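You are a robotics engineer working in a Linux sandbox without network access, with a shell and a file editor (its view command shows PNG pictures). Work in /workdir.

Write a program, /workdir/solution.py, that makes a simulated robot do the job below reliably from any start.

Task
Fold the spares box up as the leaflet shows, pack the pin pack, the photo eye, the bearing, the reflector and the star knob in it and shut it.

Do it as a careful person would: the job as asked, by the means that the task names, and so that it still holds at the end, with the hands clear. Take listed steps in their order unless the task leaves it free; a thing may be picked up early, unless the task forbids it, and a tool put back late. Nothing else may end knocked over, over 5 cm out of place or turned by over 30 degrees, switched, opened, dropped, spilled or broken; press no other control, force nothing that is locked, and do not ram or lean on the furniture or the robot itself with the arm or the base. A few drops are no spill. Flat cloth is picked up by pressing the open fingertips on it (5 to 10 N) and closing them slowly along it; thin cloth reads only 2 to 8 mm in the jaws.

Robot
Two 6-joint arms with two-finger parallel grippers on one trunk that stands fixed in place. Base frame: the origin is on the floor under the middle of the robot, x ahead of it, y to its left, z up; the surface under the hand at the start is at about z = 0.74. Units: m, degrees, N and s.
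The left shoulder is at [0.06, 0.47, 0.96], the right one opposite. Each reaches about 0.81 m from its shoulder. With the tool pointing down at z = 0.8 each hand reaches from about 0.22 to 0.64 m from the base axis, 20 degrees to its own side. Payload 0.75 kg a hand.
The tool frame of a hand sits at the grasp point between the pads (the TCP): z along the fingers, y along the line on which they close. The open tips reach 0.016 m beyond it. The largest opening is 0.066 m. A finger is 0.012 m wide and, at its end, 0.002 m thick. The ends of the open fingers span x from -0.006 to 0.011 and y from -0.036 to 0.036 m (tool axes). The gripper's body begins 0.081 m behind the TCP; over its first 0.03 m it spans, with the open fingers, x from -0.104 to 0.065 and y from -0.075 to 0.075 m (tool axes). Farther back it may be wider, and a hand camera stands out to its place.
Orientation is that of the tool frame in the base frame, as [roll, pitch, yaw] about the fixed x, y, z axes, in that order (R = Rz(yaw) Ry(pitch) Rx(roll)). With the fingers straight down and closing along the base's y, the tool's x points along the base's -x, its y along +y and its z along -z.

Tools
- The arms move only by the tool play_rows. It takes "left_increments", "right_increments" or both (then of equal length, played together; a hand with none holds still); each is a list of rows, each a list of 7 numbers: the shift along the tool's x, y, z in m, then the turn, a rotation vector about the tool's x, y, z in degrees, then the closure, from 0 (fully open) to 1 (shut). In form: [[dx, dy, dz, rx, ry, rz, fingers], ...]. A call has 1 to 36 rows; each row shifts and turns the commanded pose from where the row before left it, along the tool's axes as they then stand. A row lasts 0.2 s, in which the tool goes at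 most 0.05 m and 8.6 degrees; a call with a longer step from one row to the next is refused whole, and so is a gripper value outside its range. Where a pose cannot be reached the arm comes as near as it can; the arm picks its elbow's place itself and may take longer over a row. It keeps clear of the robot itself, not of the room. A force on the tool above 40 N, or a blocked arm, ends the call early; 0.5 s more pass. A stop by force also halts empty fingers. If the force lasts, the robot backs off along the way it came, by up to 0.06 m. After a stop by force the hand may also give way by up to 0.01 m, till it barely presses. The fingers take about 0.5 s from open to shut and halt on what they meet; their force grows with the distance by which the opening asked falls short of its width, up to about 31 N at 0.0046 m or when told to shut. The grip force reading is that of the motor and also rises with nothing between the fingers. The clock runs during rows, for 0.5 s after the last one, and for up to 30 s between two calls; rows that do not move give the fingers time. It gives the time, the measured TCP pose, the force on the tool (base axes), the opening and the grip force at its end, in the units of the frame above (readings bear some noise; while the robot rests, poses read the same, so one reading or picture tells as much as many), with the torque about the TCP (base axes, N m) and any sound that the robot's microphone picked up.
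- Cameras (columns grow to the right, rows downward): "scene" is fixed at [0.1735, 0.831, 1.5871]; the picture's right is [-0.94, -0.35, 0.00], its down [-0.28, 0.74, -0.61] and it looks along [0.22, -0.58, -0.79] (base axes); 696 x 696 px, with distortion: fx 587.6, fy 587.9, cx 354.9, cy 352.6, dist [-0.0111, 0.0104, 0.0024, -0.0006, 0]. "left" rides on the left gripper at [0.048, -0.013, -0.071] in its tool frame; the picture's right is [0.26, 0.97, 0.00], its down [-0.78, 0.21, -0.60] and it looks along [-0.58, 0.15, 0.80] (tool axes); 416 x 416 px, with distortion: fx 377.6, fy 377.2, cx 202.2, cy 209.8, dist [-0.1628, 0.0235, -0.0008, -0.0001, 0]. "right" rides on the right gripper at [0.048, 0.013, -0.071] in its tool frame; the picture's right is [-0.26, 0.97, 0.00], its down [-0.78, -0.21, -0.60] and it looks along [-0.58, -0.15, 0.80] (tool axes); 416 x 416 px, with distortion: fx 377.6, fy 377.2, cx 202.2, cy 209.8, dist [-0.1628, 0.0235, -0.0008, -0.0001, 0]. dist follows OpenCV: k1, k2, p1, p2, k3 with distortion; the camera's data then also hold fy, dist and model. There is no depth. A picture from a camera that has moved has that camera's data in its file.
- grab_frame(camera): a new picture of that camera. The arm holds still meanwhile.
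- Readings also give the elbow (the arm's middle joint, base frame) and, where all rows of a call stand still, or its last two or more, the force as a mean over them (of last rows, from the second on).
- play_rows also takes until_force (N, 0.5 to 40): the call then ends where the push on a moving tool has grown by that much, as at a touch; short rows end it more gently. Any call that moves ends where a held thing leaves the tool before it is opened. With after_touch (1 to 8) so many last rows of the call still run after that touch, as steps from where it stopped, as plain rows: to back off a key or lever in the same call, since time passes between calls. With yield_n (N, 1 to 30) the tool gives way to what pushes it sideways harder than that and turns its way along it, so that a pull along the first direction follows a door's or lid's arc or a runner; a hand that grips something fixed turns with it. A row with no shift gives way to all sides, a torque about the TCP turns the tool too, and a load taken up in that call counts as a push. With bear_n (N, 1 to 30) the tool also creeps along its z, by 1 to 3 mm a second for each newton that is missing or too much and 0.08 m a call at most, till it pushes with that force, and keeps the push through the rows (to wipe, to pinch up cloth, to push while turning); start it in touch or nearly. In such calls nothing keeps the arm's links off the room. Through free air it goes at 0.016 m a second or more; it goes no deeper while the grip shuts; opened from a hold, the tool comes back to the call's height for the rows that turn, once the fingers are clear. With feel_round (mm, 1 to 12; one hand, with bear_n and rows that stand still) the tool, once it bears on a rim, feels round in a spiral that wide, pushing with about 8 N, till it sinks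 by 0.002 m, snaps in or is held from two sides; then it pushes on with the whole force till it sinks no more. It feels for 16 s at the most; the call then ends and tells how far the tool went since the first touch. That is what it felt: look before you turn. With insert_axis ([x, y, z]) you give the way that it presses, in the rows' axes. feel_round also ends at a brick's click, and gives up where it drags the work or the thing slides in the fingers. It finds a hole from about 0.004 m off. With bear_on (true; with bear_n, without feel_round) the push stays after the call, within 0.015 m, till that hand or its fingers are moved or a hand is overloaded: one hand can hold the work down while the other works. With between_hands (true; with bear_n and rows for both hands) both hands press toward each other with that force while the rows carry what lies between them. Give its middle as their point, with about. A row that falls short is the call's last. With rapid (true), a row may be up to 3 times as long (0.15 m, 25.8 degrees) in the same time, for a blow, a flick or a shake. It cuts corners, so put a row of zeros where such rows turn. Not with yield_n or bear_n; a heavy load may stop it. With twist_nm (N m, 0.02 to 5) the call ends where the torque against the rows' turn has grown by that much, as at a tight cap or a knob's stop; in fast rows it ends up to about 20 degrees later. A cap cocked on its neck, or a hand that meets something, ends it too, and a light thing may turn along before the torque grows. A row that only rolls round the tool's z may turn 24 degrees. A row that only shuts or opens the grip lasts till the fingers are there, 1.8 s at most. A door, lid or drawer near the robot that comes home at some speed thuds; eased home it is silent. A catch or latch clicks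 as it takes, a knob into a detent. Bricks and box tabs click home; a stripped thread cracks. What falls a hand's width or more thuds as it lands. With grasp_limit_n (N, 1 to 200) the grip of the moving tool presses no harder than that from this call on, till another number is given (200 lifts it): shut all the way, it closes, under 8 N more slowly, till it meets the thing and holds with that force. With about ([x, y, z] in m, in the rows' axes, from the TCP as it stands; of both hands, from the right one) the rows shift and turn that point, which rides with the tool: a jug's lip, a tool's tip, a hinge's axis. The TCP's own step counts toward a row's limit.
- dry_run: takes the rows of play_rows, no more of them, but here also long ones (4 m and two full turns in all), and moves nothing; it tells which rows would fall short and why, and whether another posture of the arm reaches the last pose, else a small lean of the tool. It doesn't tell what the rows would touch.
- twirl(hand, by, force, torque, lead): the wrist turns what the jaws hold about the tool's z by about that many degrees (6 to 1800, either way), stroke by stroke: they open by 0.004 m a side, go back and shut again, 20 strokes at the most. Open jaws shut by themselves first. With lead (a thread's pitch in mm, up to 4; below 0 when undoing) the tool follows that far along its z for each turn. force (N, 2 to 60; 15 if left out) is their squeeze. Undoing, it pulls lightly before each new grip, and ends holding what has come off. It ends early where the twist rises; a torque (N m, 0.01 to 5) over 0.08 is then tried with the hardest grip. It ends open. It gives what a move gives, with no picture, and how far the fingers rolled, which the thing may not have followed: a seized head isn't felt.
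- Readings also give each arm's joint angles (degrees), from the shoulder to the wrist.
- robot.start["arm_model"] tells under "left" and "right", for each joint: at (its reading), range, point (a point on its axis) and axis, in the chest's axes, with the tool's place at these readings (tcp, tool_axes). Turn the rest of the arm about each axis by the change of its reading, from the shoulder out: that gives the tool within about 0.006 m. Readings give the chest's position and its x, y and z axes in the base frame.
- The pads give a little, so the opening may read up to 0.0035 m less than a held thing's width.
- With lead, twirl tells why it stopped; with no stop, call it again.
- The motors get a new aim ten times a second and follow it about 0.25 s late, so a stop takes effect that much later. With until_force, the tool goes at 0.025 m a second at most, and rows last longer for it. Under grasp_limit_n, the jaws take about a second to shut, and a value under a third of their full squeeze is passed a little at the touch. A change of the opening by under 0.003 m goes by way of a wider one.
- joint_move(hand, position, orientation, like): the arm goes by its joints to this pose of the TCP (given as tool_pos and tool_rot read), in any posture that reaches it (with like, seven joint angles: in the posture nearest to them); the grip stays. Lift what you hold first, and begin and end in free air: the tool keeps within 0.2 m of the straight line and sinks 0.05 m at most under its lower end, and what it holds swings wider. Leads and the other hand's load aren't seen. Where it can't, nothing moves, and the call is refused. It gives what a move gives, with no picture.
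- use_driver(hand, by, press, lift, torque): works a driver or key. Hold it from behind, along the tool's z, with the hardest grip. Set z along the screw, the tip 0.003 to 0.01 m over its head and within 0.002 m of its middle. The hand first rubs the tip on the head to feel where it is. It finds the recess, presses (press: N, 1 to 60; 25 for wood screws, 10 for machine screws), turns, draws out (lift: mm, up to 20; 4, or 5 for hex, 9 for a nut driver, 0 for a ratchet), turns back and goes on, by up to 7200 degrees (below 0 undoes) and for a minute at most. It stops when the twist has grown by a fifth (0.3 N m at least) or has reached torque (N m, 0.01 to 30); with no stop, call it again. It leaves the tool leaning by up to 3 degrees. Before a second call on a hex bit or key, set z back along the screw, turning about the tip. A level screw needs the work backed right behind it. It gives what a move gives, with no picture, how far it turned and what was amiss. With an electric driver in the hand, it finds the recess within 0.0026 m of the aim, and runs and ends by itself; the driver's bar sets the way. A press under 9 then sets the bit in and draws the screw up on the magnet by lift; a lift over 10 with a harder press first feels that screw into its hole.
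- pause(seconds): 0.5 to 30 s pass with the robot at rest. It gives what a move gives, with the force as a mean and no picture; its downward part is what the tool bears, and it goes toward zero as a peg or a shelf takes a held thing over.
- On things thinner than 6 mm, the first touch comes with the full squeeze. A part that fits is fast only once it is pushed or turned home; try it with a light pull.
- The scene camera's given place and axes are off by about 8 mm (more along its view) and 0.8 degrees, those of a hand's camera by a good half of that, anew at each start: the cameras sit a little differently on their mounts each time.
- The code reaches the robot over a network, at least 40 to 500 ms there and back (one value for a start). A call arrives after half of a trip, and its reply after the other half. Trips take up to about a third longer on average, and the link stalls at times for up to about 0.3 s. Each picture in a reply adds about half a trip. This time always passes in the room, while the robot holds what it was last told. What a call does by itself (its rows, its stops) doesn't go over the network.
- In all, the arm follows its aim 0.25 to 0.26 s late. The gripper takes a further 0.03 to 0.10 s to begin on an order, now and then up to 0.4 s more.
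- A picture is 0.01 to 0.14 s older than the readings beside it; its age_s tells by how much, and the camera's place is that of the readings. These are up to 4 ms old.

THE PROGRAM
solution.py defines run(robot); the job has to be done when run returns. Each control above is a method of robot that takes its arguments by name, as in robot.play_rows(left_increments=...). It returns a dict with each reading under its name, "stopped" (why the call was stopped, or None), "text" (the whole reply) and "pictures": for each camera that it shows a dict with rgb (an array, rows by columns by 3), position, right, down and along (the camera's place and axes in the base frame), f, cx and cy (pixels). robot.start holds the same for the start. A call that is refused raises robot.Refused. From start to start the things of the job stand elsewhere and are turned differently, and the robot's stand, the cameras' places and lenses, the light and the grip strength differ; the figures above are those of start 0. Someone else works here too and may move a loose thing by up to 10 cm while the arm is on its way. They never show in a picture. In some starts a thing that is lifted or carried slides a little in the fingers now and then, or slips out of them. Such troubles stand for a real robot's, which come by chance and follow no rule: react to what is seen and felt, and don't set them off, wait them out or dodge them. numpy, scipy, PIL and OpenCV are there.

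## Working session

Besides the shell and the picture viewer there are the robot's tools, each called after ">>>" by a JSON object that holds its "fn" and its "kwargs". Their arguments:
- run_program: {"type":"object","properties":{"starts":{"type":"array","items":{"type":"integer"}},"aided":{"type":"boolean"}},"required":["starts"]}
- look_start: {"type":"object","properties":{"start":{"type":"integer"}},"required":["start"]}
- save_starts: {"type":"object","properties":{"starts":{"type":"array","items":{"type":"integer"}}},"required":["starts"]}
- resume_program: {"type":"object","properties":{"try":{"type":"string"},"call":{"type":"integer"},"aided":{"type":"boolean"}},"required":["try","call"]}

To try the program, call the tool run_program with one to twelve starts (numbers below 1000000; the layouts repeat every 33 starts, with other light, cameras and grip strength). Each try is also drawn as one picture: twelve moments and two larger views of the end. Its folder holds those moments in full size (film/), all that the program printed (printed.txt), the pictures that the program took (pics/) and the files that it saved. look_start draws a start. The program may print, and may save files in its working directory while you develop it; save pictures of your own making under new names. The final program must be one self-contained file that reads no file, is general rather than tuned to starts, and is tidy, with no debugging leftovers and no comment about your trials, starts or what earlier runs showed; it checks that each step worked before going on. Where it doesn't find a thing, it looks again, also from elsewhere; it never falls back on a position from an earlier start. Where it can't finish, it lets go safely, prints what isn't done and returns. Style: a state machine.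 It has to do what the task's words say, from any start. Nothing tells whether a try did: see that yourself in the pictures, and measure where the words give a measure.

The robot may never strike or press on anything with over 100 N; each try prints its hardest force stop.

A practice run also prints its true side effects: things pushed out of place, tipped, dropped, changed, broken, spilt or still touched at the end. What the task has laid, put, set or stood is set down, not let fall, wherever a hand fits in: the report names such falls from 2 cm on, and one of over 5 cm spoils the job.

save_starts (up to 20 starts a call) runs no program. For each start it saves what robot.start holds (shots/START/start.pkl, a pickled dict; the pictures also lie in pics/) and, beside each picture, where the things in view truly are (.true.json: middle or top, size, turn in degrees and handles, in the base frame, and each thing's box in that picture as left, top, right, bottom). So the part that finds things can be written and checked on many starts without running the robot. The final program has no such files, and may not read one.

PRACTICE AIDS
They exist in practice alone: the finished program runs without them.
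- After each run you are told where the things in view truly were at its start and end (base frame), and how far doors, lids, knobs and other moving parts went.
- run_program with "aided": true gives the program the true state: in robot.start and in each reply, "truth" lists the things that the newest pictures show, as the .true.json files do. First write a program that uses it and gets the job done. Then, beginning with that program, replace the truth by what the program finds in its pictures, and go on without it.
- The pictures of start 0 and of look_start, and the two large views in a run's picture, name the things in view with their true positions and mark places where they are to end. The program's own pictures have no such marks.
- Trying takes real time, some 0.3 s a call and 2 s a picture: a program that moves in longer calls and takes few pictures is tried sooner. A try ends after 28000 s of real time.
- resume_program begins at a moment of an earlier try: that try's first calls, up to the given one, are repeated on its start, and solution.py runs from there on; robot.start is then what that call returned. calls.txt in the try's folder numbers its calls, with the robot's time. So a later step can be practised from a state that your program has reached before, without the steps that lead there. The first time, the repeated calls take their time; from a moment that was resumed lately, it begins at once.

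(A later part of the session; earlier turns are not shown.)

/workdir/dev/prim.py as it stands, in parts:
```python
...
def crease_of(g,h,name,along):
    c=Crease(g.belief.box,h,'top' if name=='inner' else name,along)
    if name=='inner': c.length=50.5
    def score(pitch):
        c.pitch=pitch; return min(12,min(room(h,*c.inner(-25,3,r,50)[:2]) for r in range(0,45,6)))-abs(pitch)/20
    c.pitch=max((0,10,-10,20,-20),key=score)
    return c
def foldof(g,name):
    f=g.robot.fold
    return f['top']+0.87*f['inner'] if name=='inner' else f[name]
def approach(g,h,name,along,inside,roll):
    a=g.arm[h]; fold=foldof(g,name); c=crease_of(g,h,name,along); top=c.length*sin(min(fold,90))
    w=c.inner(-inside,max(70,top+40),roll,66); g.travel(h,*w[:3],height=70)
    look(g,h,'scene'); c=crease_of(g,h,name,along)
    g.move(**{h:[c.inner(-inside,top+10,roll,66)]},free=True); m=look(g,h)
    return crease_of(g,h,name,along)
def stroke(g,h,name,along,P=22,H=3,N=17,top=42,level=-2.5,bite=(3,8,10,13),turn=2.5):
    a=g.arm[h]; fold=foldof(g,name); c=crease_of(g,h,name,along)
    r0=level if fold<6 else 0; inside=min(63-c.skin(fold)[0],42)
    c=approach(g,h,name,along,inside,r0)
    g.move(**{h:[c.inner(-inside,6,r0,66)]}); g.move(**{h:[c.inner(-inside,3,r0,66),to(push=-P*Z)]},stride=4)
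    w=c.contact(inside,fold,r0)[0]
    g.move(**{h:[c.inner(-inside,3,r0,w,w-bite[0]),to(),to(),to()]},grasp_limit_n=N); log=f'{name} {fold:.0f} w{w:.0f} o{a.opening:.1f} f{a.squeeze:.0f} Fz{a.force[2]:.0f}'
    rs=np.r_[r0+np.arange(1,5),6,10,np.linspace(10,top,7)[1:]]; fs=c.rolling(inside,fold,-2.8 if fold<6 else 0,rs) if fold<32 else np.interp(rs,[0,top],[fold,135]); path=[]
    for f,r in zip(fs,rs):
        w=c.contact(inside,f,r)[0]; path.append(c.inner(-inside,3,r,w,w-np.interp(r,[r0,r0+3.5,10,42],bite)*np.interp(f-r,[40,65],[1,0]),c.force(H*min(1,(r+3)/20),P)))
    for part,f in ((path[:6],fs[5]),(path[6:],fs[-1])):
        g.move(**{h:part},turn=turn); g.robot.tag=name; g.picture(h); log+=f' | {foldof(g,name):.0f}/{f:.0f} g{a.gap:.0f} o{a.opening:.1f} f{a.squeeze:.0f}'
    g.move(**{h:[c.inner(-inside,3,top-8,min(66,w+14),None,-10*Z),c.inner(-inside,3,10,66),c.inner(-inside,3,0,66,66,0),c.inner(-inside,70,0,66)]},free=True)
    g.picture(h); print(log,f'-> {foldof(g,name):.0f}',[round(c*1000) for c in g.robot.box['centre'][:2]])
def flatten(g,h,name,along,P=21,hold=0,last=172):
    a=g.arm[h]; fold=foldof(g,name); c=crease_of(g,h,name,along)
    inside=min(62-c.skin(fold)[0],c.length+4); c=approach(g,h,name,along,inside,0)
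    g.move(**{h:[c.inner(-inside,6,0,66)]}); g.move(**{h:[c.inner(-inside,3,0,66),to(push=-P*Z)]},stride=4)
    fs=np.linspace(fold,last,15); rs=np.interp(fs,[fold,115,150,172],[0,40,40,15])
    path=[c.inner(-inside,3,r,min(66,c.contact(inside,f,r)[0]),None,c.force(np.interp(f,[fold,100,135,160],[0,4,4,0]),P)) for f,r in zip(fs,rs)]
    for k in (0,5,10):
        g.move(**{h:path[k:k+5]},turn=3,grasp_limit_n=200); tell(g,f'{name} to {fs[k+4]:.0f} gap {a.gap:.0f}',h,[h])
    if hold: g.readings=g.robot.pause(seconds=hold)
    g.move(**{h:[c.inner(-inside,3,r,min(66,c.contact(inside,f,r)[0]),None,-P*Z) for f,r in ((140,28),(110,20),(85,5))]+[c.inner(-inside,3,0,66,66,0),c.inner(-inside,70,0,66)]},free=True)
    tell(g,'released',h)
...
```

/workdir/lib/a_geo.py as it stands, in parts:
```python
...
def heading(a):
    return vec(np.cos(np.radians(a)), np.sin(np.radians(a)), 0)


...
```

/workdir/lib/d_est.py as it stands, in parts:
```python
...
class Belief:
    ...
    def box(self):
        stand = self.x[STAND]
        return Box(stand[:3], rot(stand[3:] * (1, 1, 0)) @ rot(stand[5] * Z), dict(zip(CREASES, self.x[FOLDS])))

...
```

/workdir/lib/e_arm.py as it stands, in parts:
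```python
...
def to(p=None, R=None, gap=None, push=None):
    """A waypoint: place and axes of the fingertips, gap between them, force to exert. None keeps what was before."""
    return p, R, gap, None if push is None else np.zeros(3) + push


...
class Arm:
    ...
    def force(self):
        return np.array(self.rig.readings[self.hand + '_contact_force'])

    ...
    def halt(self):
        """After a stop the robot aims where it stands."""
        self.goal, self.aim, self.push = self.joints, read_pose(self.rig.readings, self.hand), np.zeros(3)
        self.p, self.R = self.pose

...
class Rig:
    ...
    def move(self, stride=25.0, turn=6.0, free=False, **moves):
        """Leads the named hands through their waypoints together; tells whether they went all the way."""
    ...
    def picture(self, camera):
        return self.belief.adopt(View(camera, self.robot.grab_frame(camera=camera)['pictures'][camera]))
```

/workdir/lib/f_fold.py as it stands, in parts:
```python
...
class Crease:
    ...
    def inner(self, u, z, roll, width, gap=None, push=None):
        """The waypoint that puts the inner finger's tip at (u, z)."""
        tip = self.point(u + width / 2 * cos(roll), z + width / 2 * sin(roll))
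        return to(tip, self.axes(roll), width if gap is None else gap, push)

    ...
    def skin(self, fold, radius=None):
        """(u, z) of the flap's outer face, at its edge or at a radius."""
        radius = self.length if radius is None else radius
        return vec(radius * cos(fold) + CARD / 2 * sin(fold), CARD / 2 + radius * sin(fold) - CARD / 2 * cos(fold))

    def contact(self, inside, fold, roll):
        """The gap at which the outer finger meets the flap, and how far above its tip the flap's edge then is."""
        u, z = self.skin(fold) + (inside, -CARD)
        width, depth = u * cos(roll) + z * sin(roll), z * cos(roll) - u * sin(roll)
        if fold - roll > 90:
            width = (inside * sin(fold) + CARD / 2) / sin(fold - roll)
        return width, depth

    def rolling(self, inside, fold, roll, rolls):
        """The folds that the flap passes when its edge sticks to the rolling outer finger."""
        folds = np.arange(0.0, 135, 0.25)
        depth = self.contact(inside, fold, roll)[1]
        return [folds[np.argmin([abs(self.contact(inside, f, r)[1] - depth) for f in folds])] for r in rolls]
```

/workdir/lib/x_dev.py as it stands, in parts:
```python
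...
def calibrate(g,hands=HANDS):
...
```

>>> {"fn": "run_program", "kwargs": {"starts": [5,31], "aided": true}}

```text
start 5: the program ran to its end; ended at 118 s after 98 calls; force stops 0; side effects: none; picture: runs/036_start5/film.png
truly, at the start (base frame, m): spares box middle [0.39, 0.252, 0.741], turned -12.0 degrees; pin pack middle [0.293, -0.069, 0.751], turned 50.0 degrees; spares box inside top [0.39, 0.253, 0.743], turned -12.0 degrees; photo eye middle [0.428, 0.016, 0.75], turned 73.0 degrees; reflector middle [0.452, -0.184, 0.748], turned -18.0 degrees; star knob middle [0.42, -0.085, 0.752], turned 73.0 degrees; spares box front wall middle [0.368, 0.152, 0.741], turned to -0.0 degrees (shut 90.0, open 0.0); spares box wall top middle [0.363, 0.127, 0.741], turned to -0.0 degrees (shut 90.0, open 0.0); spares box inner wall middle [0.357, 0.102, 0.741], turned to 0.0 degrees (shut 90.0, open 0.0); spares box left front ear middle [0.261, 0.173, 0.741], turned to -0.0 degrees (shut 90.0, open 0.0); spares box right front ear middle [0.474, 0.127, 0.741], turned to -0.0 degrees (shut 90.0, open 0.0); spares box left side middle [0.283, 0.275, 0.741], turned to 0.0 degrees (shut 90.0, open 0.0); spares box right side middle [0.497, 0.228, 0.741], turned to 0.0 degrees (shut 90.0, open 0.0); spares box back wall middle [0.411, 0.351, 0.741], turned to -0.0 degrees (shut 90.0, open 0.0); spares box left back ear middle [0.305, 0.373, 0.741], turned to 0.0 degrees (shut 90.0, open 0.0); spares box right back ear middle [0.518, 0.327, 0.741], turned to 0.0 degrees (shut 90.0, open 0.0)
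truly, at the end (base frame, m): spares box middle [0.389, 0.251, 0.742], turned -12.0 degrees; pin pack middle [0.293, -0.069, 0.751], turned 50.0 degrees; spares box inside top [0.39, 0.253, 0.743], turned -12.0 degrees; photo eye middle [0.428, 0.016, 0.75], turned 73.0 degrees; reflector middle [0.452, -0.184, 0.748], turned -18.0 degrees; star knob middle [0.42, -0.085, 0.752], turned 73.0 degrees; spares box lid flap middle [0.45, 0.535, 0.742], turned to 0.2 degrees (shut 90.0, open 0.0); spares box lid middle [0.431, 0.445, 0.741], turned to 0.0 degrees (shut 90.0, open 0.0); spares box right lid wing middle [0.529, 0.427, 0.742], turned to 0.1 degrees (shut 90.0, open 0.0); spares box left lid wing middle [0.335, 0.469, 0.742], turned to 0.1 degrees (shut 90.0, open 0.0); spares box back wall middle [0.411, 0.351, 0.742], turned to -0.0 degrees (shut 90.0, open 0.0); spares box right back ear middle [0.517, 0.327, 0.742], turned to 0.1 degrees (shut 90.0, open 0.0); spares box left back ear middle [0.304, 0.373, 0.742], turned to 0.1 degrees (shut 90.0, open 0.0); spares box right side middle [0.496, 0.228, 0.742], turned to 0.1 degrees (shut 90.0, open 0.0); spares box left side middle [0.282, 0.274, 0.742], turned to 0.1 degrees (shut 90.0, open 0.0); spares box inner wall middle [0.357, 0.102, 0.742], turned to -0.0 degrees (shut 90.0, open 0.0)
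truly, parts that move: spares box front wall turns from 90 (shut) to 0 (open) degrees: -0 at the start, -0 to -0 on the way, 0 at the end; spares box wall top turns from 90 (shut) to 0 (open) degrees: -0 at the start, -0 to -0 on the way, -0 at the end; spares box inner wall turns from 90 (shut) to 0 (open) degrees: 0 at the start, 0 to 0 on the way, -0 at the end; spares box left front ear turns from 90 (shut) to 0 (open) degrees: -0 at the start, -0 to -0 on the way, 0 at the end; spares box right front ear turns from 90 (shut) to 0 (open) degrees: -0 at the start, -0 to -0 on the way, 0 at the end; spares box left side turns from 90 (shut) to 0 (open) degrees: 0 at the start, 0 to 0.1 on the way, 0.1 at the end; spares box right side turns from 90 (shut) to 0 (open) degrees: 0 at the start, 0 to 0.1 on the way, 0.1 at the end; spares box back wall turns from 90 (shut) to 0 (open) degrees: -0 at the start, -0 to 0.1 on the way, -0 at the end
cal left [319.7 234.4 107.5] True (173, 11) [-0.   0.3 -0.  -1.1  0.5  0.2] [-4.5  1.5  1.1]
cal left [307.9 154.2 108.8] True (192, 28) [-0.3  0.4 -0.4 -0.6  1.2 -0.4] [-4.6  0.5  1.6]
cal left [398.4 253.3 108.9] True (205, 46) [-0.2  0.5 -0.4 -0.6  1.2 -0. ] [-4.7  0.9  1.9]
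CHECK cal at call 10
still 0.8 66.0 | to50 1.1 49.9 | 49 1.3 49.0 | 48 moving 1.3 47.8 | ramp 2.0 43.0 | ramp still 2.0 38.0 | open 1.0 66.0 | 
side-
[[  2.    1.    0.   -1.   -2.   -3.   -4.   -5.   -6.   -7.   -6.   -5.   -4.   -3.   -2.   -1.    0.    1.    2. ]
 [  2.    1.6   0.3  -0.6  -1.7  -2.6  -3.4  -4.4  -5.3  -6.5  -6.3  -5.   -4.   -3.3  -2.3  -1.3  -0.3   0.6   1.6]
 [  3.1   2.8   1.9   1.4   0.9   0.4   0.9   1.3   2.    2.7   2.6   1.9   1.2   0.7   0.7   1.2   1.6   2.1   3. ]
 [  0.5   0.1   0.3   0.3   0.1   0.1  -0.1   0.2   0.2   0.4   0.9   0.9   0.9   0.8   1.1   1.1   1.2   1.    1.1]
 [  5.5   4.7   5.6   5.9   6.4   6.6 -11.  -10.5 -10.4 -10.9  -4.9  -4.1  -4.6  -4.4   6.9   7.8   7.7   7.4   7.5]
 [ 19.9  21.1  23.3  23.4  24.   24.1  24.2  24.8  24.1  25.1  21.6  18.9  19.1  19.3  17.3  20.5  21.   20.6  19. ]]
side+
[[ 2.   1.   0.  -1.  -2.  -3.  -4.  -5.  -6.  -7.  -6.  -5.  -4.  -3.  -2.  -1.   0.   1.   2. ]
 [ 1.9  1.2  0.1 -0.7 -1.9 -2.8 -3.9 -4.5 -5.7 -6.8 -6.1 -5.3 -4.4 -3.5 -2.4 -1.5 -0.4  0.7  1.5]
 [ 3.1  2.8  2.4  1.7  1.1  1.4  2.   2.4  3.3  3.9  2.9  2.4  2.1  1.7  1.1  1.4  1.8  2.6  3. ]
 [-0.2 -0.2 -0.3 -0.3 -0.5 -0.5 -0.1 -0.1 -0.4 -0.2  0.6  0.5  0.4  0.4  0.1  0.3  0.7  0.4  0.4]
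 [ 5.2  4.9  5.2  5.5  5.3 -6.7 -7.6 -6.4 -6.8 -4.6 -4.3 -4.3 -4.7 -4.1 -4.5  8.2  9.   8.   8.5]
 [19.3 20.5 20.9 20.5 19.9 21.1 20.2 20.3 20.7 19.6 20.8 21.9 22.  20.2 20.5 19.9 20.3 19.6 21.2]]
flap
[[ 2.   1.   0.  -1.  -2.  -3.  -4.  -5.  -6.  -7.  -6.  -5.  -4.  -3.  -2.  -1.   0.   1.   2. ]
 [ 1.8  1.1 -0.1 -0.9 -2.1 -2.6 -3.4 -4.4 -5.2 -6.3 -6.  -5.1 -4.2 -3.3 -2.6 -1.6 -0.8  0.3  1.3]
 [ 2.4  2.   1.4  0.9  0.3  0.1  0.5  1.   1.5  2.2  1.9  1.2  0.7  0.3 -0.1  0.4  0.8  1.4  2.2]
 [-0.   0.  -0.2 -0.1  0.2  0.1  0.1  0.3  0.2  0.2  0.4  0.7  0.6  0.3  0.2  0.5  0.4  0.1  0.2]
 [ 5.2  4.1  4.2  5.2  4.3 -3.4 -7.1 -8.2 -6.9 -7.1 -4.8 -5.4 -5.6 -5.5  3.2  8.5  8.7  7.4  7.7]
 [17.  17.1 17.4 17.8 18.3 17.  19.2 19.2 17.  17.6 17.3 19.9 20.4 19.8 19.  20.2 20.3 19.1 20.2]]

start 31: the program ran to its end; ended at 113 s after 98 calls; force stops 0; side effects: none; picture: runs/036_start31/film.png
truly, at the start (base frame, m): spares box middle [0.409, 0.27, 0.741], turned -12.0 degrees; pin pack middle [0.464, -0.107, 0.751], turned 67.0 degrees; spares box inside top [0.41, 0.272, 0.743], turned -12.0 degrees; photo eye middle [0.319, -0.023, 0.75], turned 149.0 degrees; bearing middle [0.56, -0.153, 0.748], turned -94.0 degrees; reflector middle [0.452, 0.03, 0.748], turned 21.0 degrees; star knob middle [0.312, 0.052, 0.752], turned 5.0 degrees; spares box left side middle [0.303, 0.294, 0.741], turned to 0.0 degrees (shut 90.0, open 0.0); spares box left front ear middle [0.281, 0.192, 0.741], turned to -0.0 degrees (shut 90.0, open 0.0); spares box front wall middle [0.387, 0.171, 0.741], turned to -0.0 degrees (shut 90.0, open 0.0); spares box wall top middle [0.382, 0.145, 0.741], turned to -0.0 degrees (shut 90.0, open 0.0); spares box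 inner wall middle [0.376, 0.12, 0.741], turned to 0.0 degrees (shut 90.0, open 0.0); spares box left back ear middle [0.325, 0.392, 0.741], turned to 0.0 degrees (shut 90.0, open 0.0); spares box back wall middle [0.431, 0.369, 0.741], turned to -0.0 degrees (shut 90.0, open 0.0); spares box right side middle [0.516, 0.246, 0.741], turned to 0.0 degrees (shut 90.0, open 0.0); spares box right front ear middle [0.493, 0.145, 0.741], turned to -0.0 degrees (shut 90.0, open 0.0)
truly, at the end (base frame, m): spares box middle [0.408, 0.27, 0.742], turned -12.0 degrees; pin pack middle [0.464, -0.107, 0.751], turned 67.0 degrees; spares box inside top [0.409, 0.272, 0.743], turned -12.0 degrees; photo eye middle [0.319, -0.023, 0.75], turned 149.0 degrees; bearing middle [0.56, -0.153, 0.748], turned -94.0 degrees; reflector middle [0.452, 0.03, 0.748], turned 21.0 degrees; star knob middle [0.312, 0.052, 0.752], turned 5.0 degrees; spares box lid flap middle [0.471, 0.553, 0.742], turned to 0.2 degrees (shut 90.0, open 0.0); spares box lid middle [0.451, 0.464, 0.741], turned to 0.0 degrees (shut 90.0, open 0.0); spares box right lid wing middle [0.548, 0.445, 0.742], turned to 0.1 degrees (shut 90.0, open 0.0); spares box left lid wing middle [0.355, 0.488, 0.742], turned to 0.1 degrees (shut 90.0, open 0.0); spares box back wall middle [0.43, 0.369, 0.742], turned to -0.0 degrees (shut 90.0, open 0.0); spares box right back ear middle [0.536, 0.345, 0.742], turned to 0.1 degrees (shut 90.0, open 0.0); spares box left back ear middle [0.324, 0.392, 0.742], turned to 0.1 degrees (shut 90.0, open 0.0); spares box right side middle [0.515, 0.246, 0.742], turned to 0.1 degrees (shut 90.0, open 0.0); spares box left side middle [0.302, 0.293, 0.742], turned to 0.1 degrees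 (shut 90.0, open 0.0)
truly, parts that move: spares box left side turns from 90 (shut) to 0 (open) degrees: 0 at the start, 0 to 0.1 on the way, 0.1 at the end; spares box left front ear turns from 90 (shut) to 0 (open) degrees: -0 at the start, -0 to -0 on the way, 0 at the end; spares box front wall turns from 90 (shut) to 0 (open) degrees: -0 at the start, -0 to -0 on the way, 0 at the end; spares box wall top turns from 90 (shut) to 0 (open) degrees: -0 at the start, -0 to -0 on the way, -0 at the end; spares box inner wall turns from 90 (shut) to 0 (open) degrees: 0 at the start, 0 to 0 on the way, -0 at the end; spares box left back ear turns from 90 (shut) to 0 (open) degrees: 0 at the start, 0 to 0.1 on the way, 0.1 at the end; spares box back wall turns from 90 (shut) to 0 (open) degrees: -0 at the start, -0 to 0.1 on the way, -0 at the end; spares box right side turns from 90 (shut) to 0 (open) degrees: 0 at the start, 0 to 0.1 on the way, 0.1 at the end
cal left [336.2 248.7 107.8] True (207, 13) [-0.6 -0.2  0.   2.6 -0.6  1.1] [ 6.1 -2.  -3.4]
cal left [329.  168.8 109. ] True (218, 43) [-0.7 -0.2  0.1  2.7 -0.9  1. ] [ 6.5 -2.2 -3.4]
cal left [412.7 272.1 109.2] True (192, 67) [-0.7 -0.2  0.3  2.7 -1.3  1.1] [ 6.3 -2.4 -3.4]
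CHECK cal at call 10
still 0.8 66.0 | to50 0.9 50.0 | 49 1.3 48.8 | 48 moving 0.8 48.8 | ramp 2.4 44.0 | ramp still 2.0 38.0 | open 0.9 66.0 | 
side-
[[ 2.   1.   0.  -1.  -2.  -3.  -4.  -5.  -6.  -7.  -6.  -5.  -4.  -3.  -2.  -1.   0.   1.   2. ]
 [ 1.8  1.2  0.  -1.2 -1.7 -2.6 -3.6 -4.6 -5.6 -6.8 -6.1 -5.1 -4.3 -3.3 -2.2 -1.4 -0.3  0.7  1.5]
 [ 3.6  3.1  2.1  1.4  1.1  1.5  2.   2.8  3.3  4.1  3.8  3.2  2.7  1.8  1.3  1.4  2.   2.6  3.1]
 [ 0.6  0.3  0.4  0.4  0.4  0.7  0.8  1.1  1.1  0.8  1.3  1.2  1.1  0.9  0.9  1.4  1.5  1.4  1.5]
 [ 6.8  6.6  6.7  5.7  5.1 -6.9 -7.4 -7.4 -6.5 -8.9 -3.9 -4.3 -3.3 -3.3 -3.9  8.1  8.4  8.5  8.2]
 [17.3 21.4 19.2 17.5 15.9 17.8 20.3 19.9 18.2 23.9 20.4 20.7 17.5 17.6 17.8 16.7 17.3 19.5 18.4]]
side+
[[ 2.   1.   0.  -1.  -2.  -3.  -4.  -5.  -6.  -7.  -6.  -5.  -4.  -3.  -2.  -1.   0.   1.   2. ]
 [ 2.   1.2  0.3 -0.7 -2.  -2.6 -3.6 -4.6 -5.6 -6.4 -6.3 -5.  -4.3 -3.3 -2.4 -1.6 -0.4  0.5  1.8]
 [ 3.6  3.2  2.7  2.2  1.8  1.5  1.5  2.   2.8  3.3  2.8  2.1  1.7  1.3  1.7  2.   2.6  3.1  3.6]
 [-0.6 -0.7 -0.5 -0.4 -0.3 -0.3 -0.4 -0.6 -0.3 -0.  -0.1 -0.1 -0.2 -0.1  0.4  0.2  0.2  0.1  0.2]
 [ 5.6  4.1  4.8  5.1  4.8  4.5 -8.5 -8.6 -8.3 -8.  -5.8 -5.9 -6.  -4.8  9.   9.5  8.7  8.4  8.7]
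 [20.9 20.7 21.8 21.3 20.8 21.2 21.1 19.9 20.  22.  21.7 21.8 22.4 22.8 22.6 22.3 22.9 20.8 22.6]]
flap
[[ 2.   1.   0.  -1.  -2.  -3.  -4.  -5.  -6.  -7.  -6.  -5.  -4.  -3.  -2.  -1.   0.   1.   2. ]
 [ 1.8  1.2  0.  -1.2 -2.  -2.5 -3.2 -4.4 -5.4 -6.5 -6.  -5.3 -4.2 -3.5 -2.4 -1.7 -0.9  0.4  1.2]
 [ 4.8  4.5  3.8  3.4  2.8  2.6  3.1  3.6  4.4  5.   4.7  4.1  3.2  2.8  2.5  2.9  3.3  3.8  4.2]
 [ 0.  -0.1  0.1 -0.1  0.1 -0.2 -0.3  0.  -0.2 -0.1  0.   0.2 -0.1 -0.  -0.1  0.2  0.1  0.2  0.2]
 [ 5.3  5.1  4.8  4.8  4.6 -7.1 -7.5 -7.9 -7.8 -7.5 -5.4 -6.3 -6.2 -6.3  0.6  7.7  7.7  8.1  8. ]
 [19.8 18.5 17.3 18.1 17.9 18.8 18.4 20.8 20.3 20.7 20.2 21.1 20.2 21.8 19.4 18.  19.4 20.5 20.5]]
```

```bash
cd /workdir; python - <<'E'
s=open('dev/prim.py').read()
a=s.index('def stroke('); b=s.index('def flatten(')
s=s[:a]+'''def stroke(g,h,name,along,P=22,H=3,N=13,top=42,turn=6,hold=False):
    a=g.arm[h]; fold=foldof(g,name); c=crease_of(g,h,name,along)
    r0=-1.7 if fold<5 else 0; inside=min(63.5-c.skin(fold)[0],42)
    c=approach(g,h,name,along,inside,r0)
    g.move(**{h:[c.inner(-inside,6,r0,66)]}); g.move(**{h:[c.inner(-inside,3,r0,66),to(push=-P*Z)]},stride=4)
    tq=lambda: np.array(g.readings[h+'_wrist_torque'])@heading(c.heading+90)
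    if fold<5:
        while tq()>0.1 and r0>-6: r0-=0.7; g.move(**{h:[c.inner(-inside,3,r0,66)]})
        while tq()<0.35 and r0<2: r0+=0.35; g.move(**{h:[c.inner(-inside,3,r0,66)]})
    rs=np.linspace(r0,top,9)[1:]; fs=c.rolling(inside,fold,-2.8 if fold<5 else 0,rs) if fold<32 else np.interp(rs,[0,top],[fold,135])
    w=c.contact(inside,fold,r0)[0]; last=c.contact(inside,fs[-1],top)[0]-6
    g.move(**{h:[c.inner(-inside,3,r0,w,last),to(),to()]},grasp_limit_n=N); log=f'{name} N{N} v{turn} {fold:.0f} r{r0:.1f} w{w:.0f} o{a.opening:.1f} f{a.squeeze:.0f} tq{tq():.1f}'
    inside+=a.opening+1.5-w
    rs=np.linspace(r0,top,9)[1:]; fs=c.rolling(inside,fold,-2.8 if fold<5 else 0,rs) if fold<32 else np.interp(rs,[0,top],[fold,135])
    path=[c.inner(-inside,3,r,c.contact(inside,f,r)[0],last,c.force(H*min(1,(r+3)/20),P)) for f,r in zip(fs,rs)]
    for part,f in (((path[:2],fs[1]),([to()],0),([to()],0),([to()],0),(path[2:],fs[-1])) if hold else ((path,fs[-1]),)):
        g.move(**{h:part},turn=turn); g.robot.tag=name; g.picture(h); log+=f' | {foldof(g,name):.1f}/{f:.0f} g{a.gap:.0f} o{a.opening:.1f} f{a.squeeze:.0f}'
    w=c.contact(inside,fs[-1],top)[0]
    g.move(**{h:[c.inner(-inside,3,top-6,min(66,w+8),66,-10*Z),c.inner(-inside,3,10,66),c.inner(-inside,3,0,66,66,0),c.inner(-inside,70,0,66)]},free=True)
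    g.picture(h); print(log,f'-> {foldof(g,name):.0f}',[round(c*1000) for c in g.robot.box['centre'][:2]])
'''+s[b:]
open('dev/prim.py','w').write(s)
E
cat > dev/e16.py <<'E'
def main(g):
    calibrate(g,['left'])
    for name,kw in (('inner',{}),('flap',dict(hold=True)),('wing+',dict(N=16)),('wing-',{}),('side-',dict(turn=2.8)),('side+',dict(N=16))):
        try: stroke(g,'left',name,0,**kw)
        except Trouble as e: print(name,e); g.arm['left'].halt(); g.move(left=[to(g.arm['left'].p+60*Z,gap=66)],free=True)
E
./mk e16.py; python tmp/fake.py 5 | tail -8
```

```text
cal left [398.4 253.3 108.9] True (100, 0) [0. 0. 0. 0. 0. 0.] [0. 0. 0.]
inner N13 v6 0 r2.1 w63 o52.2 f0 tq0.0 | 0.0/47 g52 o52.2 f0 -> 0 [390, 252]
flap N13 v6 0 r2.1 w63 o44.9 f0 tq-0.0 | 0.0/18 g45 o44.9 f0 | 0.0/0 g45 o44.9 f0 | 0.0/0 g45 o44.9 f0 | 0.0/0 g45 o44.9 f0 | 0.0/54 g45 o44.9 f0 -> 0 [390, 252]
wing+ N16 v6 0 r2.1 w63 o44.1 f0 tq0.0 | 0.0/55 g44 o44.1 f0 -> 0 [390, 252]
wing- N13 v6 0 r2.1 w63 o44.1 f0 tq-0.0 | 0.0/55 g44 o44.1 f0 -> 0 [390, 252]
side- N13 v2.8 0 r2.1 w63 o49.7 f0 tq-0.0 | 0.0/50 g50 o49.7 f0 -> 0 [390, 252]
side+ N16 v6 0 r2.1 w63 o49.7 f0 tq0.0 | 0.0/50 g50 o49.7 f0 -> 0 [390, 252]
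rows 550
```

>>> {"fn": "run_program", "kwargs": {"starts": [5,31], "aided": true}}

```text
start 5: the program ran to its end; ended at 164 s after 118 calls; force stops 0; side effects: none; picture: runs/037_start5/film.png
truly, at the start (base frame, m): spares box middle [0.39, 0.252, 0.741], turned -12.0 degrees; pin pack middle [0.293, -0.069, 0.751], turned 50.0 degrees; spares box inside top [0.39, 0.253, 0.743], turned -12.0 degrees; photo eye middle [0.428, 0.016, 0.75], turned 73.0 degrees; reflector middle [0.452, -0.184, 0.748], turned -18.0 degrees; star knob middle [0.42, -0.085, 0.752], turned 73.0 degrees; spares box front wall middle [0.368, 0.152, 0.741], turned to -0.0 degrees (shut 90.0, open 0.0); spares box wall top middle [0.363, 0.127, 0.741], turned to -0.0 degrees (shut 90.0, open 0.0); spares box inner wall middle [0.357, 0.102, 0.741], turned to 0.0 degrees (shut 90.0, open 0.0); spares box left front ear middle [0.261, 0.173, 0.741], turned to -0.0 degrees (shut 90.0, open 0.0); spares box right front ear middle [0.474, 0.127, 0.741], turned to -0.0 degrees (shut 90.0, open 0.0); spares box left side middle [0.283, 0.275, 0.741], turned to 0.0 degrees (shut 90.0, open 0.0); spares box right side middle [0.497, 0.228, 0.741], turned to 0.0 degrees (shut 90.0, open 0.0); spares box back wall middle [0.411, 0.351, 0.741], turned to -0.0 degrees (shut 90.0, open 0.0); spares box left back ear middle [0.305, 0.373, 0.741], turned to 0.0 degrees (shut 90.0, open 0.0); spares box right back ear middle [0.518, 0.327, 0.741], turned to 0.0 degrees (shut 90.0, open 0.0)
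truly, at the end (base frame, m): spares box middle [0.385, 0.27, 0.741], turned -12.0 degrees; pin pack middle [0.293, -0.069, 0.751], turned 50.0 degrees; spares box inside top [0.386, 0.272, 0.743], turned -12.0 degrees; photo eye middle [0.428, 0.016, 0.75], turned 73.0 degrees; bearing middle [0.51, 0.016, 0.748], turned -91.0 degrees; reflector middle [0.452, -0.184, 0.748], turned -18.0 degrees; star knob middle [0.42, -0.085, 0.752], turned 73.0 degrees; spares box right side middle [0.49, 0.249, 0.75], turned to 23.3 degrees (shut 90.0, open 0.0); spares box right front ear middle [0.469, 0.147, 0.751], turned to 0.3 degrees (shut 90.0, open 0.0); spares box right back ear middle [0.51, 0.348, 0.75], turned to 0.3 degrees (shut 90.0, open 0.0); spares box front wall middle [0.365, 0.17, 0.742], turned to 0.6 degrees (shut 90.0, open 0.0); spares box back wall middle [0.406, 0.37, 0.742], turned to 0.0 degrees (shut 90.0, open 0.0); spares box wall top middle [0.36, 0.145, 0.742], turned to 3.0 degrees (shut 90.0, open 0.0); spares box inner wall middle [0.355, 0.121, 0.75], turned to 15.0 degrees (shut 90.0, open 0.0); spares box right lid wing middle [0.523, 0.447, 0.742], turned to 0.9 degrees (shut 90.0, open 0.0); leaflet middle [0.728, 0.193, 0.873], turned -87.0 degrees
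truly, parts that move: spares box front wall turns from 90 (shut) to 0 (open) degrees: -0 at the start, -1 to 0.6 on the way, 0.6 at the end; spares box wall top turns from 90 (shut) to 0 (open) degrees: -0 at the start, -0 to 16.5 on the way, 3 at the end; spares box inner wall turns from 90 (shut) to 0 (open) degrees: 0 at the start, 0 to 42 on the way, 15 at the end; spares box left front ear turns from 90 (shut) to 0 (open) degrees: -0 at the start, -0 to 0.1 on the way, 0 at the end; spares box right front ear turns from 90 (shut) to 0 (open) degrees: -0 at the start, -0 to 0.3 on the way, 0.3 at the end; spares box left side turns from 90 (shut) to 0 (open) degrees: 0 at the start, 0 to 6.4 on the way, 6.4 at the end; spares box right side turns from 90 (shut) to 0 (open) degrees: 0 at the start, 0 to 24.9 on the way, 23.3 at the end; spares box back wall turns from 90 (shut) to 0 (open) degrees: -0 at the start, -0.3 to 0.1 on the way, 0 at the end
cal left [319.7 234.4 107.5] True (172, 13) [-0.   0.3 -0.  -1.1  0.5  0.2] [-4.5  1.5  1.1]
cal left [307.9 154.2 108.8] True (193, 28) [-0.3  0.4 -0.4 -0.6  1.2 -0.4] [-4.6  0.6  1.6]
cal left [398.4 253.3 108.9] True (204, 46) [-0.2  0.5 -0.4 -0.7  1.2  0. ] [-4.7  0.9  1.9]
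inner N13 v6 0 r-2.0 w64 o63.5 f12 tq0.4 | 16.2/56 g52 o52.7 f6 -> 16 [390, 270]
flap N13 v6 0 r-1.7 w64 o63.5 f12 tq0.8 | 0.2/21 g45 o45.8 f0 | 0.2/0 g45 o44.2 f0 | 0.2/0 g45 o44.2 f0 | 0.2/0 g45 o44.2 f0 | 0.2/76 g45 o41.6 f0 -> 0 [389, 270]
wing+ N16 v6 0 r-2.0 w64 o61.9 f15 tq0.8 | 0.4/76 g44 o41.4 f0 -> 0 [388, 269]
wing- N13 v6 0 r-2.4 w64 o62.3 f11 tq0.7 | 75.4/77 g44 o47.8 f9 -> 36 [394, 267]
side- N13 v2.8 0 r-2.0 w64 o63.0 f12 tq0.5 | 6.4/62 g50 o46.7 f0 -> 6 [395, 267]
side+ N16 v6 0 r-1.7 w64 o63.0 f15 tq0.6 | 23.3/63 g50 o43.9 f0 -> 23 [385, 270]

start 31: the program ran to its end; ended at 154 s after 117 calls; force stops 1, the hardest at 45 N; side effects: none; picture: runs/037_start31/film.png
truly, at the start (base frame, m): spares box middle [0.409, 0.27, 0.741], turned -12.0 degrees; pin pack middle [0.464, -0.107, 0.751], turned 67.0 degrees; spares box inside top [0.41, 0.272, 0.743], turned -12.0 degrees; photo eye middle [0.319, -0.023, 0.75], turned 149.0 degrees; bearing middle [0.56, -0.153, 0.748], turned -94.0 degrees; reflector middle [0.452, 0.03, 0.748], turned 21.0 degrees; star knob middle [0.312, 0.052, 0.752], turned 5.0 degrees; spares box left side middle [0.303, 0.294, 0.741], turned to 0.0 degrees (shut 90.0, open 0.0); spares box left front ear middle [0.281, 0.192, 0.741], turned to -0.0 degrees (shut 90.0, open 0.0); spares box front wall middle [0.387, 0.171, 0.741], turned to -0.0 degrees (shut 90.0, open 0.0); spares box wall top middle [0.382, 0.145, 0.741], turned to -0.0 degrees (shut 90.0, open 0.0); spares box inner wall middle [0.376, 0.12, 0.741], turned to 0.0 degrees (shut 90.0, open 0.0); spares box left back ear middle [0.325, 0.392, 0.741], turned to 0.0 degrees (shut 90.0, open 0.0); spares box back wall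 middle [0.431, 0.369, 0.741], turned to -0.0 degrees (shut 90.0, open 0.0); spares box right side middle [0.516, 0.246, 0.741], turned to 0.0 degrees (shut 90.0, open 0.0); spares box right front ear middle [0.493, 0.145, 0.741], turned to -0.0 degrees (shut 90.0, open 0.0)
truly, at the end (base frame, m): spares box middle [0.401, 0.276, 0.742], turned -13.0 degrees; pin pack middle [0.464, -0.107, 0.751], turned 67.0 degrees; spares box inside top [0.401, 0.278, 0.743], turned -13.0 degrees; photo eye middle [0.319, -0.023, 0.75], turned 149.0 degrees; bearing middle [0.56, -0.153, 0.748], turned -94.0 degrees; reflector middle [0.452, 0.03, 0.748], turned 21.0 degrees; star knob middle [0.312, 0.052, 0.752], turned 5.0 degrees; spares box right side middle [0.508, 0.252, 0.742], turned to 0.2 degrees (shut 90.0, open 0.0); spares box right back ear middle [0.529, 0.351, 0.742], turned to 0.2 degrees (shut 90.0, open 0.0); spares box right front ear middle [0.485, 0.151, 0.742], turned to 0.2 degrees (shut 90.0, open 0.0); spares box front wall middle [0.379, 0.177, 0.742], turned to 0.2 degrees (shut 90.0, open 0.0); spares box back wall middle [0.423, 0.376, 0.742], turned to -0.0 degrees (shut 90.0, open 0.0); spares box wall top middle [0.373, 0.152, 0.742], turned to 0.8 degrees (shut 90.0, open 0.0); spares box inner wall middle [0.368, 0.127, 0.742], turned to -0.6 degrees (shut 90.0, open 0.0); spares box right lid wing middle [0.542, 0.451, 0.742], turned to 1.0 degrees (shut 90.0, open 0.0); spares box left side middle [0.294, 0.3, 0.742], turned to 0.4 degrees (shut 90.0, open 0.0)
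truly, parts that move: spares box left side turns from 90 (shut) to 0 (open) degrees: 0 at the start, 0 to 0.4 on the way, 0.4 at the end; spares box left front ear turns from 90 (shut) to 0 (open) degrees: -0 at the start, -0 to 0.1 on the way, 0.1 at the end; spares box front wall turns from 90 (shut) to 0 (open) degrees: -0 at the start, -0.1 to 0.2 on the way, 0.2 at the end; spares box wall top turns from 90 (shut) to 0 (open) degrees: -0 at the start, -0 to 0.9 on the way, 0.8 at the end; spares box inner wall turns from 90 (shut) to 0 (open) degrees: 0 at the start, -0.7 to 0.1 on the way, -0.6 at the end; spares box left back ear turns from 90 (shut) to 0 (open) degrees: 0 at the start, 0 to 0.2 on the way, 0.2 at the end; spares box back wall turns from 90 (shut) to 0 (open) degrees: -0 at the start, -0.3 to 0.1 on the way, -0 at the end; spares box right side turns from 90 (shut) to 0 (open) degrees: 0 at the start, 0 to 0.2 on the way, 0.2 at the end
cal left [336.2 248.7 107.8] True (207, 13) [-0.6 -0.2  0.   2.6 -0.6  1.1] [ 6.1 -2.  -3.4]
cal left [329.  168.8 109. ] True (217, 45) [-0.7 -0.2  0.1  2.7 -0.9  1.1] [ 6.5 -2.2 -3.4]
cal left [412.7 272.1 109.2] True (191, 63) [-0.7 -0.2  0.3  2.7 -1.2  1.1] [ 6.3 -2.4 -3.4]
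inner N13 v6 0 r-2.0 w64 o62.4 f11 tq0.5 | 0.2/55 g52 o53.2 f0 -> 0 [407, 273]
flap N13 v6 0 r-2.0 w64 o60.8 f11 tq0.5 | 18.1/20 g45 o59.6 f12 | 18.1/0 g45 o59.6 f12 | 18.1/0 g45 o59.6 f11 | 18.1/0 g45 o59.6 f11 | 4.9/72 g45 o42.4 f0 -> 5 [406, 273]
wing+ N16 v6 0 r-2.0 w64 o62.4 f17 tq0.8 | 1.0/77 g44 o41.2 f0 -> 1 [404, 274]
  MSG#83 stopped in row 2 (left hand): the force on the tool passed its limit at 45 N (the readings are from after the stop); the commanded pose is now the measured one
wing- N13 v6 0 r-1.4 w64 o60.8 f11 tq0.8 | 70.6/75 g44 o48.4 f9 -> 32 [404, 274]
side- N13 v2.8 0 r-1.7 w64 o60.4 f11 tq0.3 | 0.1/60 g50 o46.4 f0 -> 0 [404, 274]
side+ N16 v6 0 r-3.1 w64 o60.0 f14 tq0.3 | 0.1/60 g50 o47.2 f0 -> 0 [401, 276]
```

```bash
cd /workdir; cat > dev/e18.py <<'E'
def trial(g,h,name,N,P=21,along=0):
    a=g.arm[h]; c=crease_of(g,h,name,along); r0=-1.7; inside=63.5-c.length; f0=foldof(g,name)
    c=approach(g,h,name,along,inside,r0)
    g.move(**{h:[c.inner(-inside,6,r0,66)]}); g.move(**{h:[c.inner(-inside,3,r0,66),to(push=-P*Z)]},stride=4)
    tq=lambda: np.array(g.readings[h+'_wrist_torque'])@heading(c.heading+90)
    while tq()>0.1 and r0>-6: r0-=0.7; g.move(**{h:[c.inner(-inside,3,r0,66)]})
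    while tq()<0.35 and r0<2: r0+=0.35; g.move(**{h:[c.inner(-inside,3,r0,66)]})
    g.move(**{h:[c.inner(-inside,3,r0,63,52),to(),to()]},grasp_limit_n=N); log=f'{name} N{N} {f0:.1f} r{r0:.1f} o{a.opening:.1f} f{a.squeeze:.0f} tq{tq():.1f}'
    g.robot.tag=name; g.picture(h)
    for d in (1,2,3,4,6,9):
        g.move(**{h:[c.inner(-inside,3,r0+d,63,52)]}); g.picture(h); log+=f' |{foldof(g,name):.1f} {a.opening:.1f} {tq():.1f}'
        if a.opening<55: break
    g.move(**{h:[c.inner(-inside,3,r0+d,66,66),to(),c.inner(-inside,3,0,66,66,0),c.inner(-inside,70,0,66)]},free=True)
    g.picture(h); print(log,f'-> {foldof(g,name):.1f}')
def main(g):
    calibrate(g,['left']); Ns=[8,13,22]; k=0
    for name in ('flap','wing+','side-','side+'):
        for n in range(3):
            trial(g,'left',name,Ns[(k+n)%3])
            if foldof(g,name)>3: break
        k+=1
E
./mk e18.py; python tmp/fake.py 5 | tail -3
```

```text
side+ N13 0.0 r2.1 o52.0 f0 tq0.0 |0.0 52.0 0.0 -> 0.0
side+ N22 0.0 r2.1 o52.0 f0 tq0.0 |0.0 52.0 0.0 -> 0.0
rows 672
```

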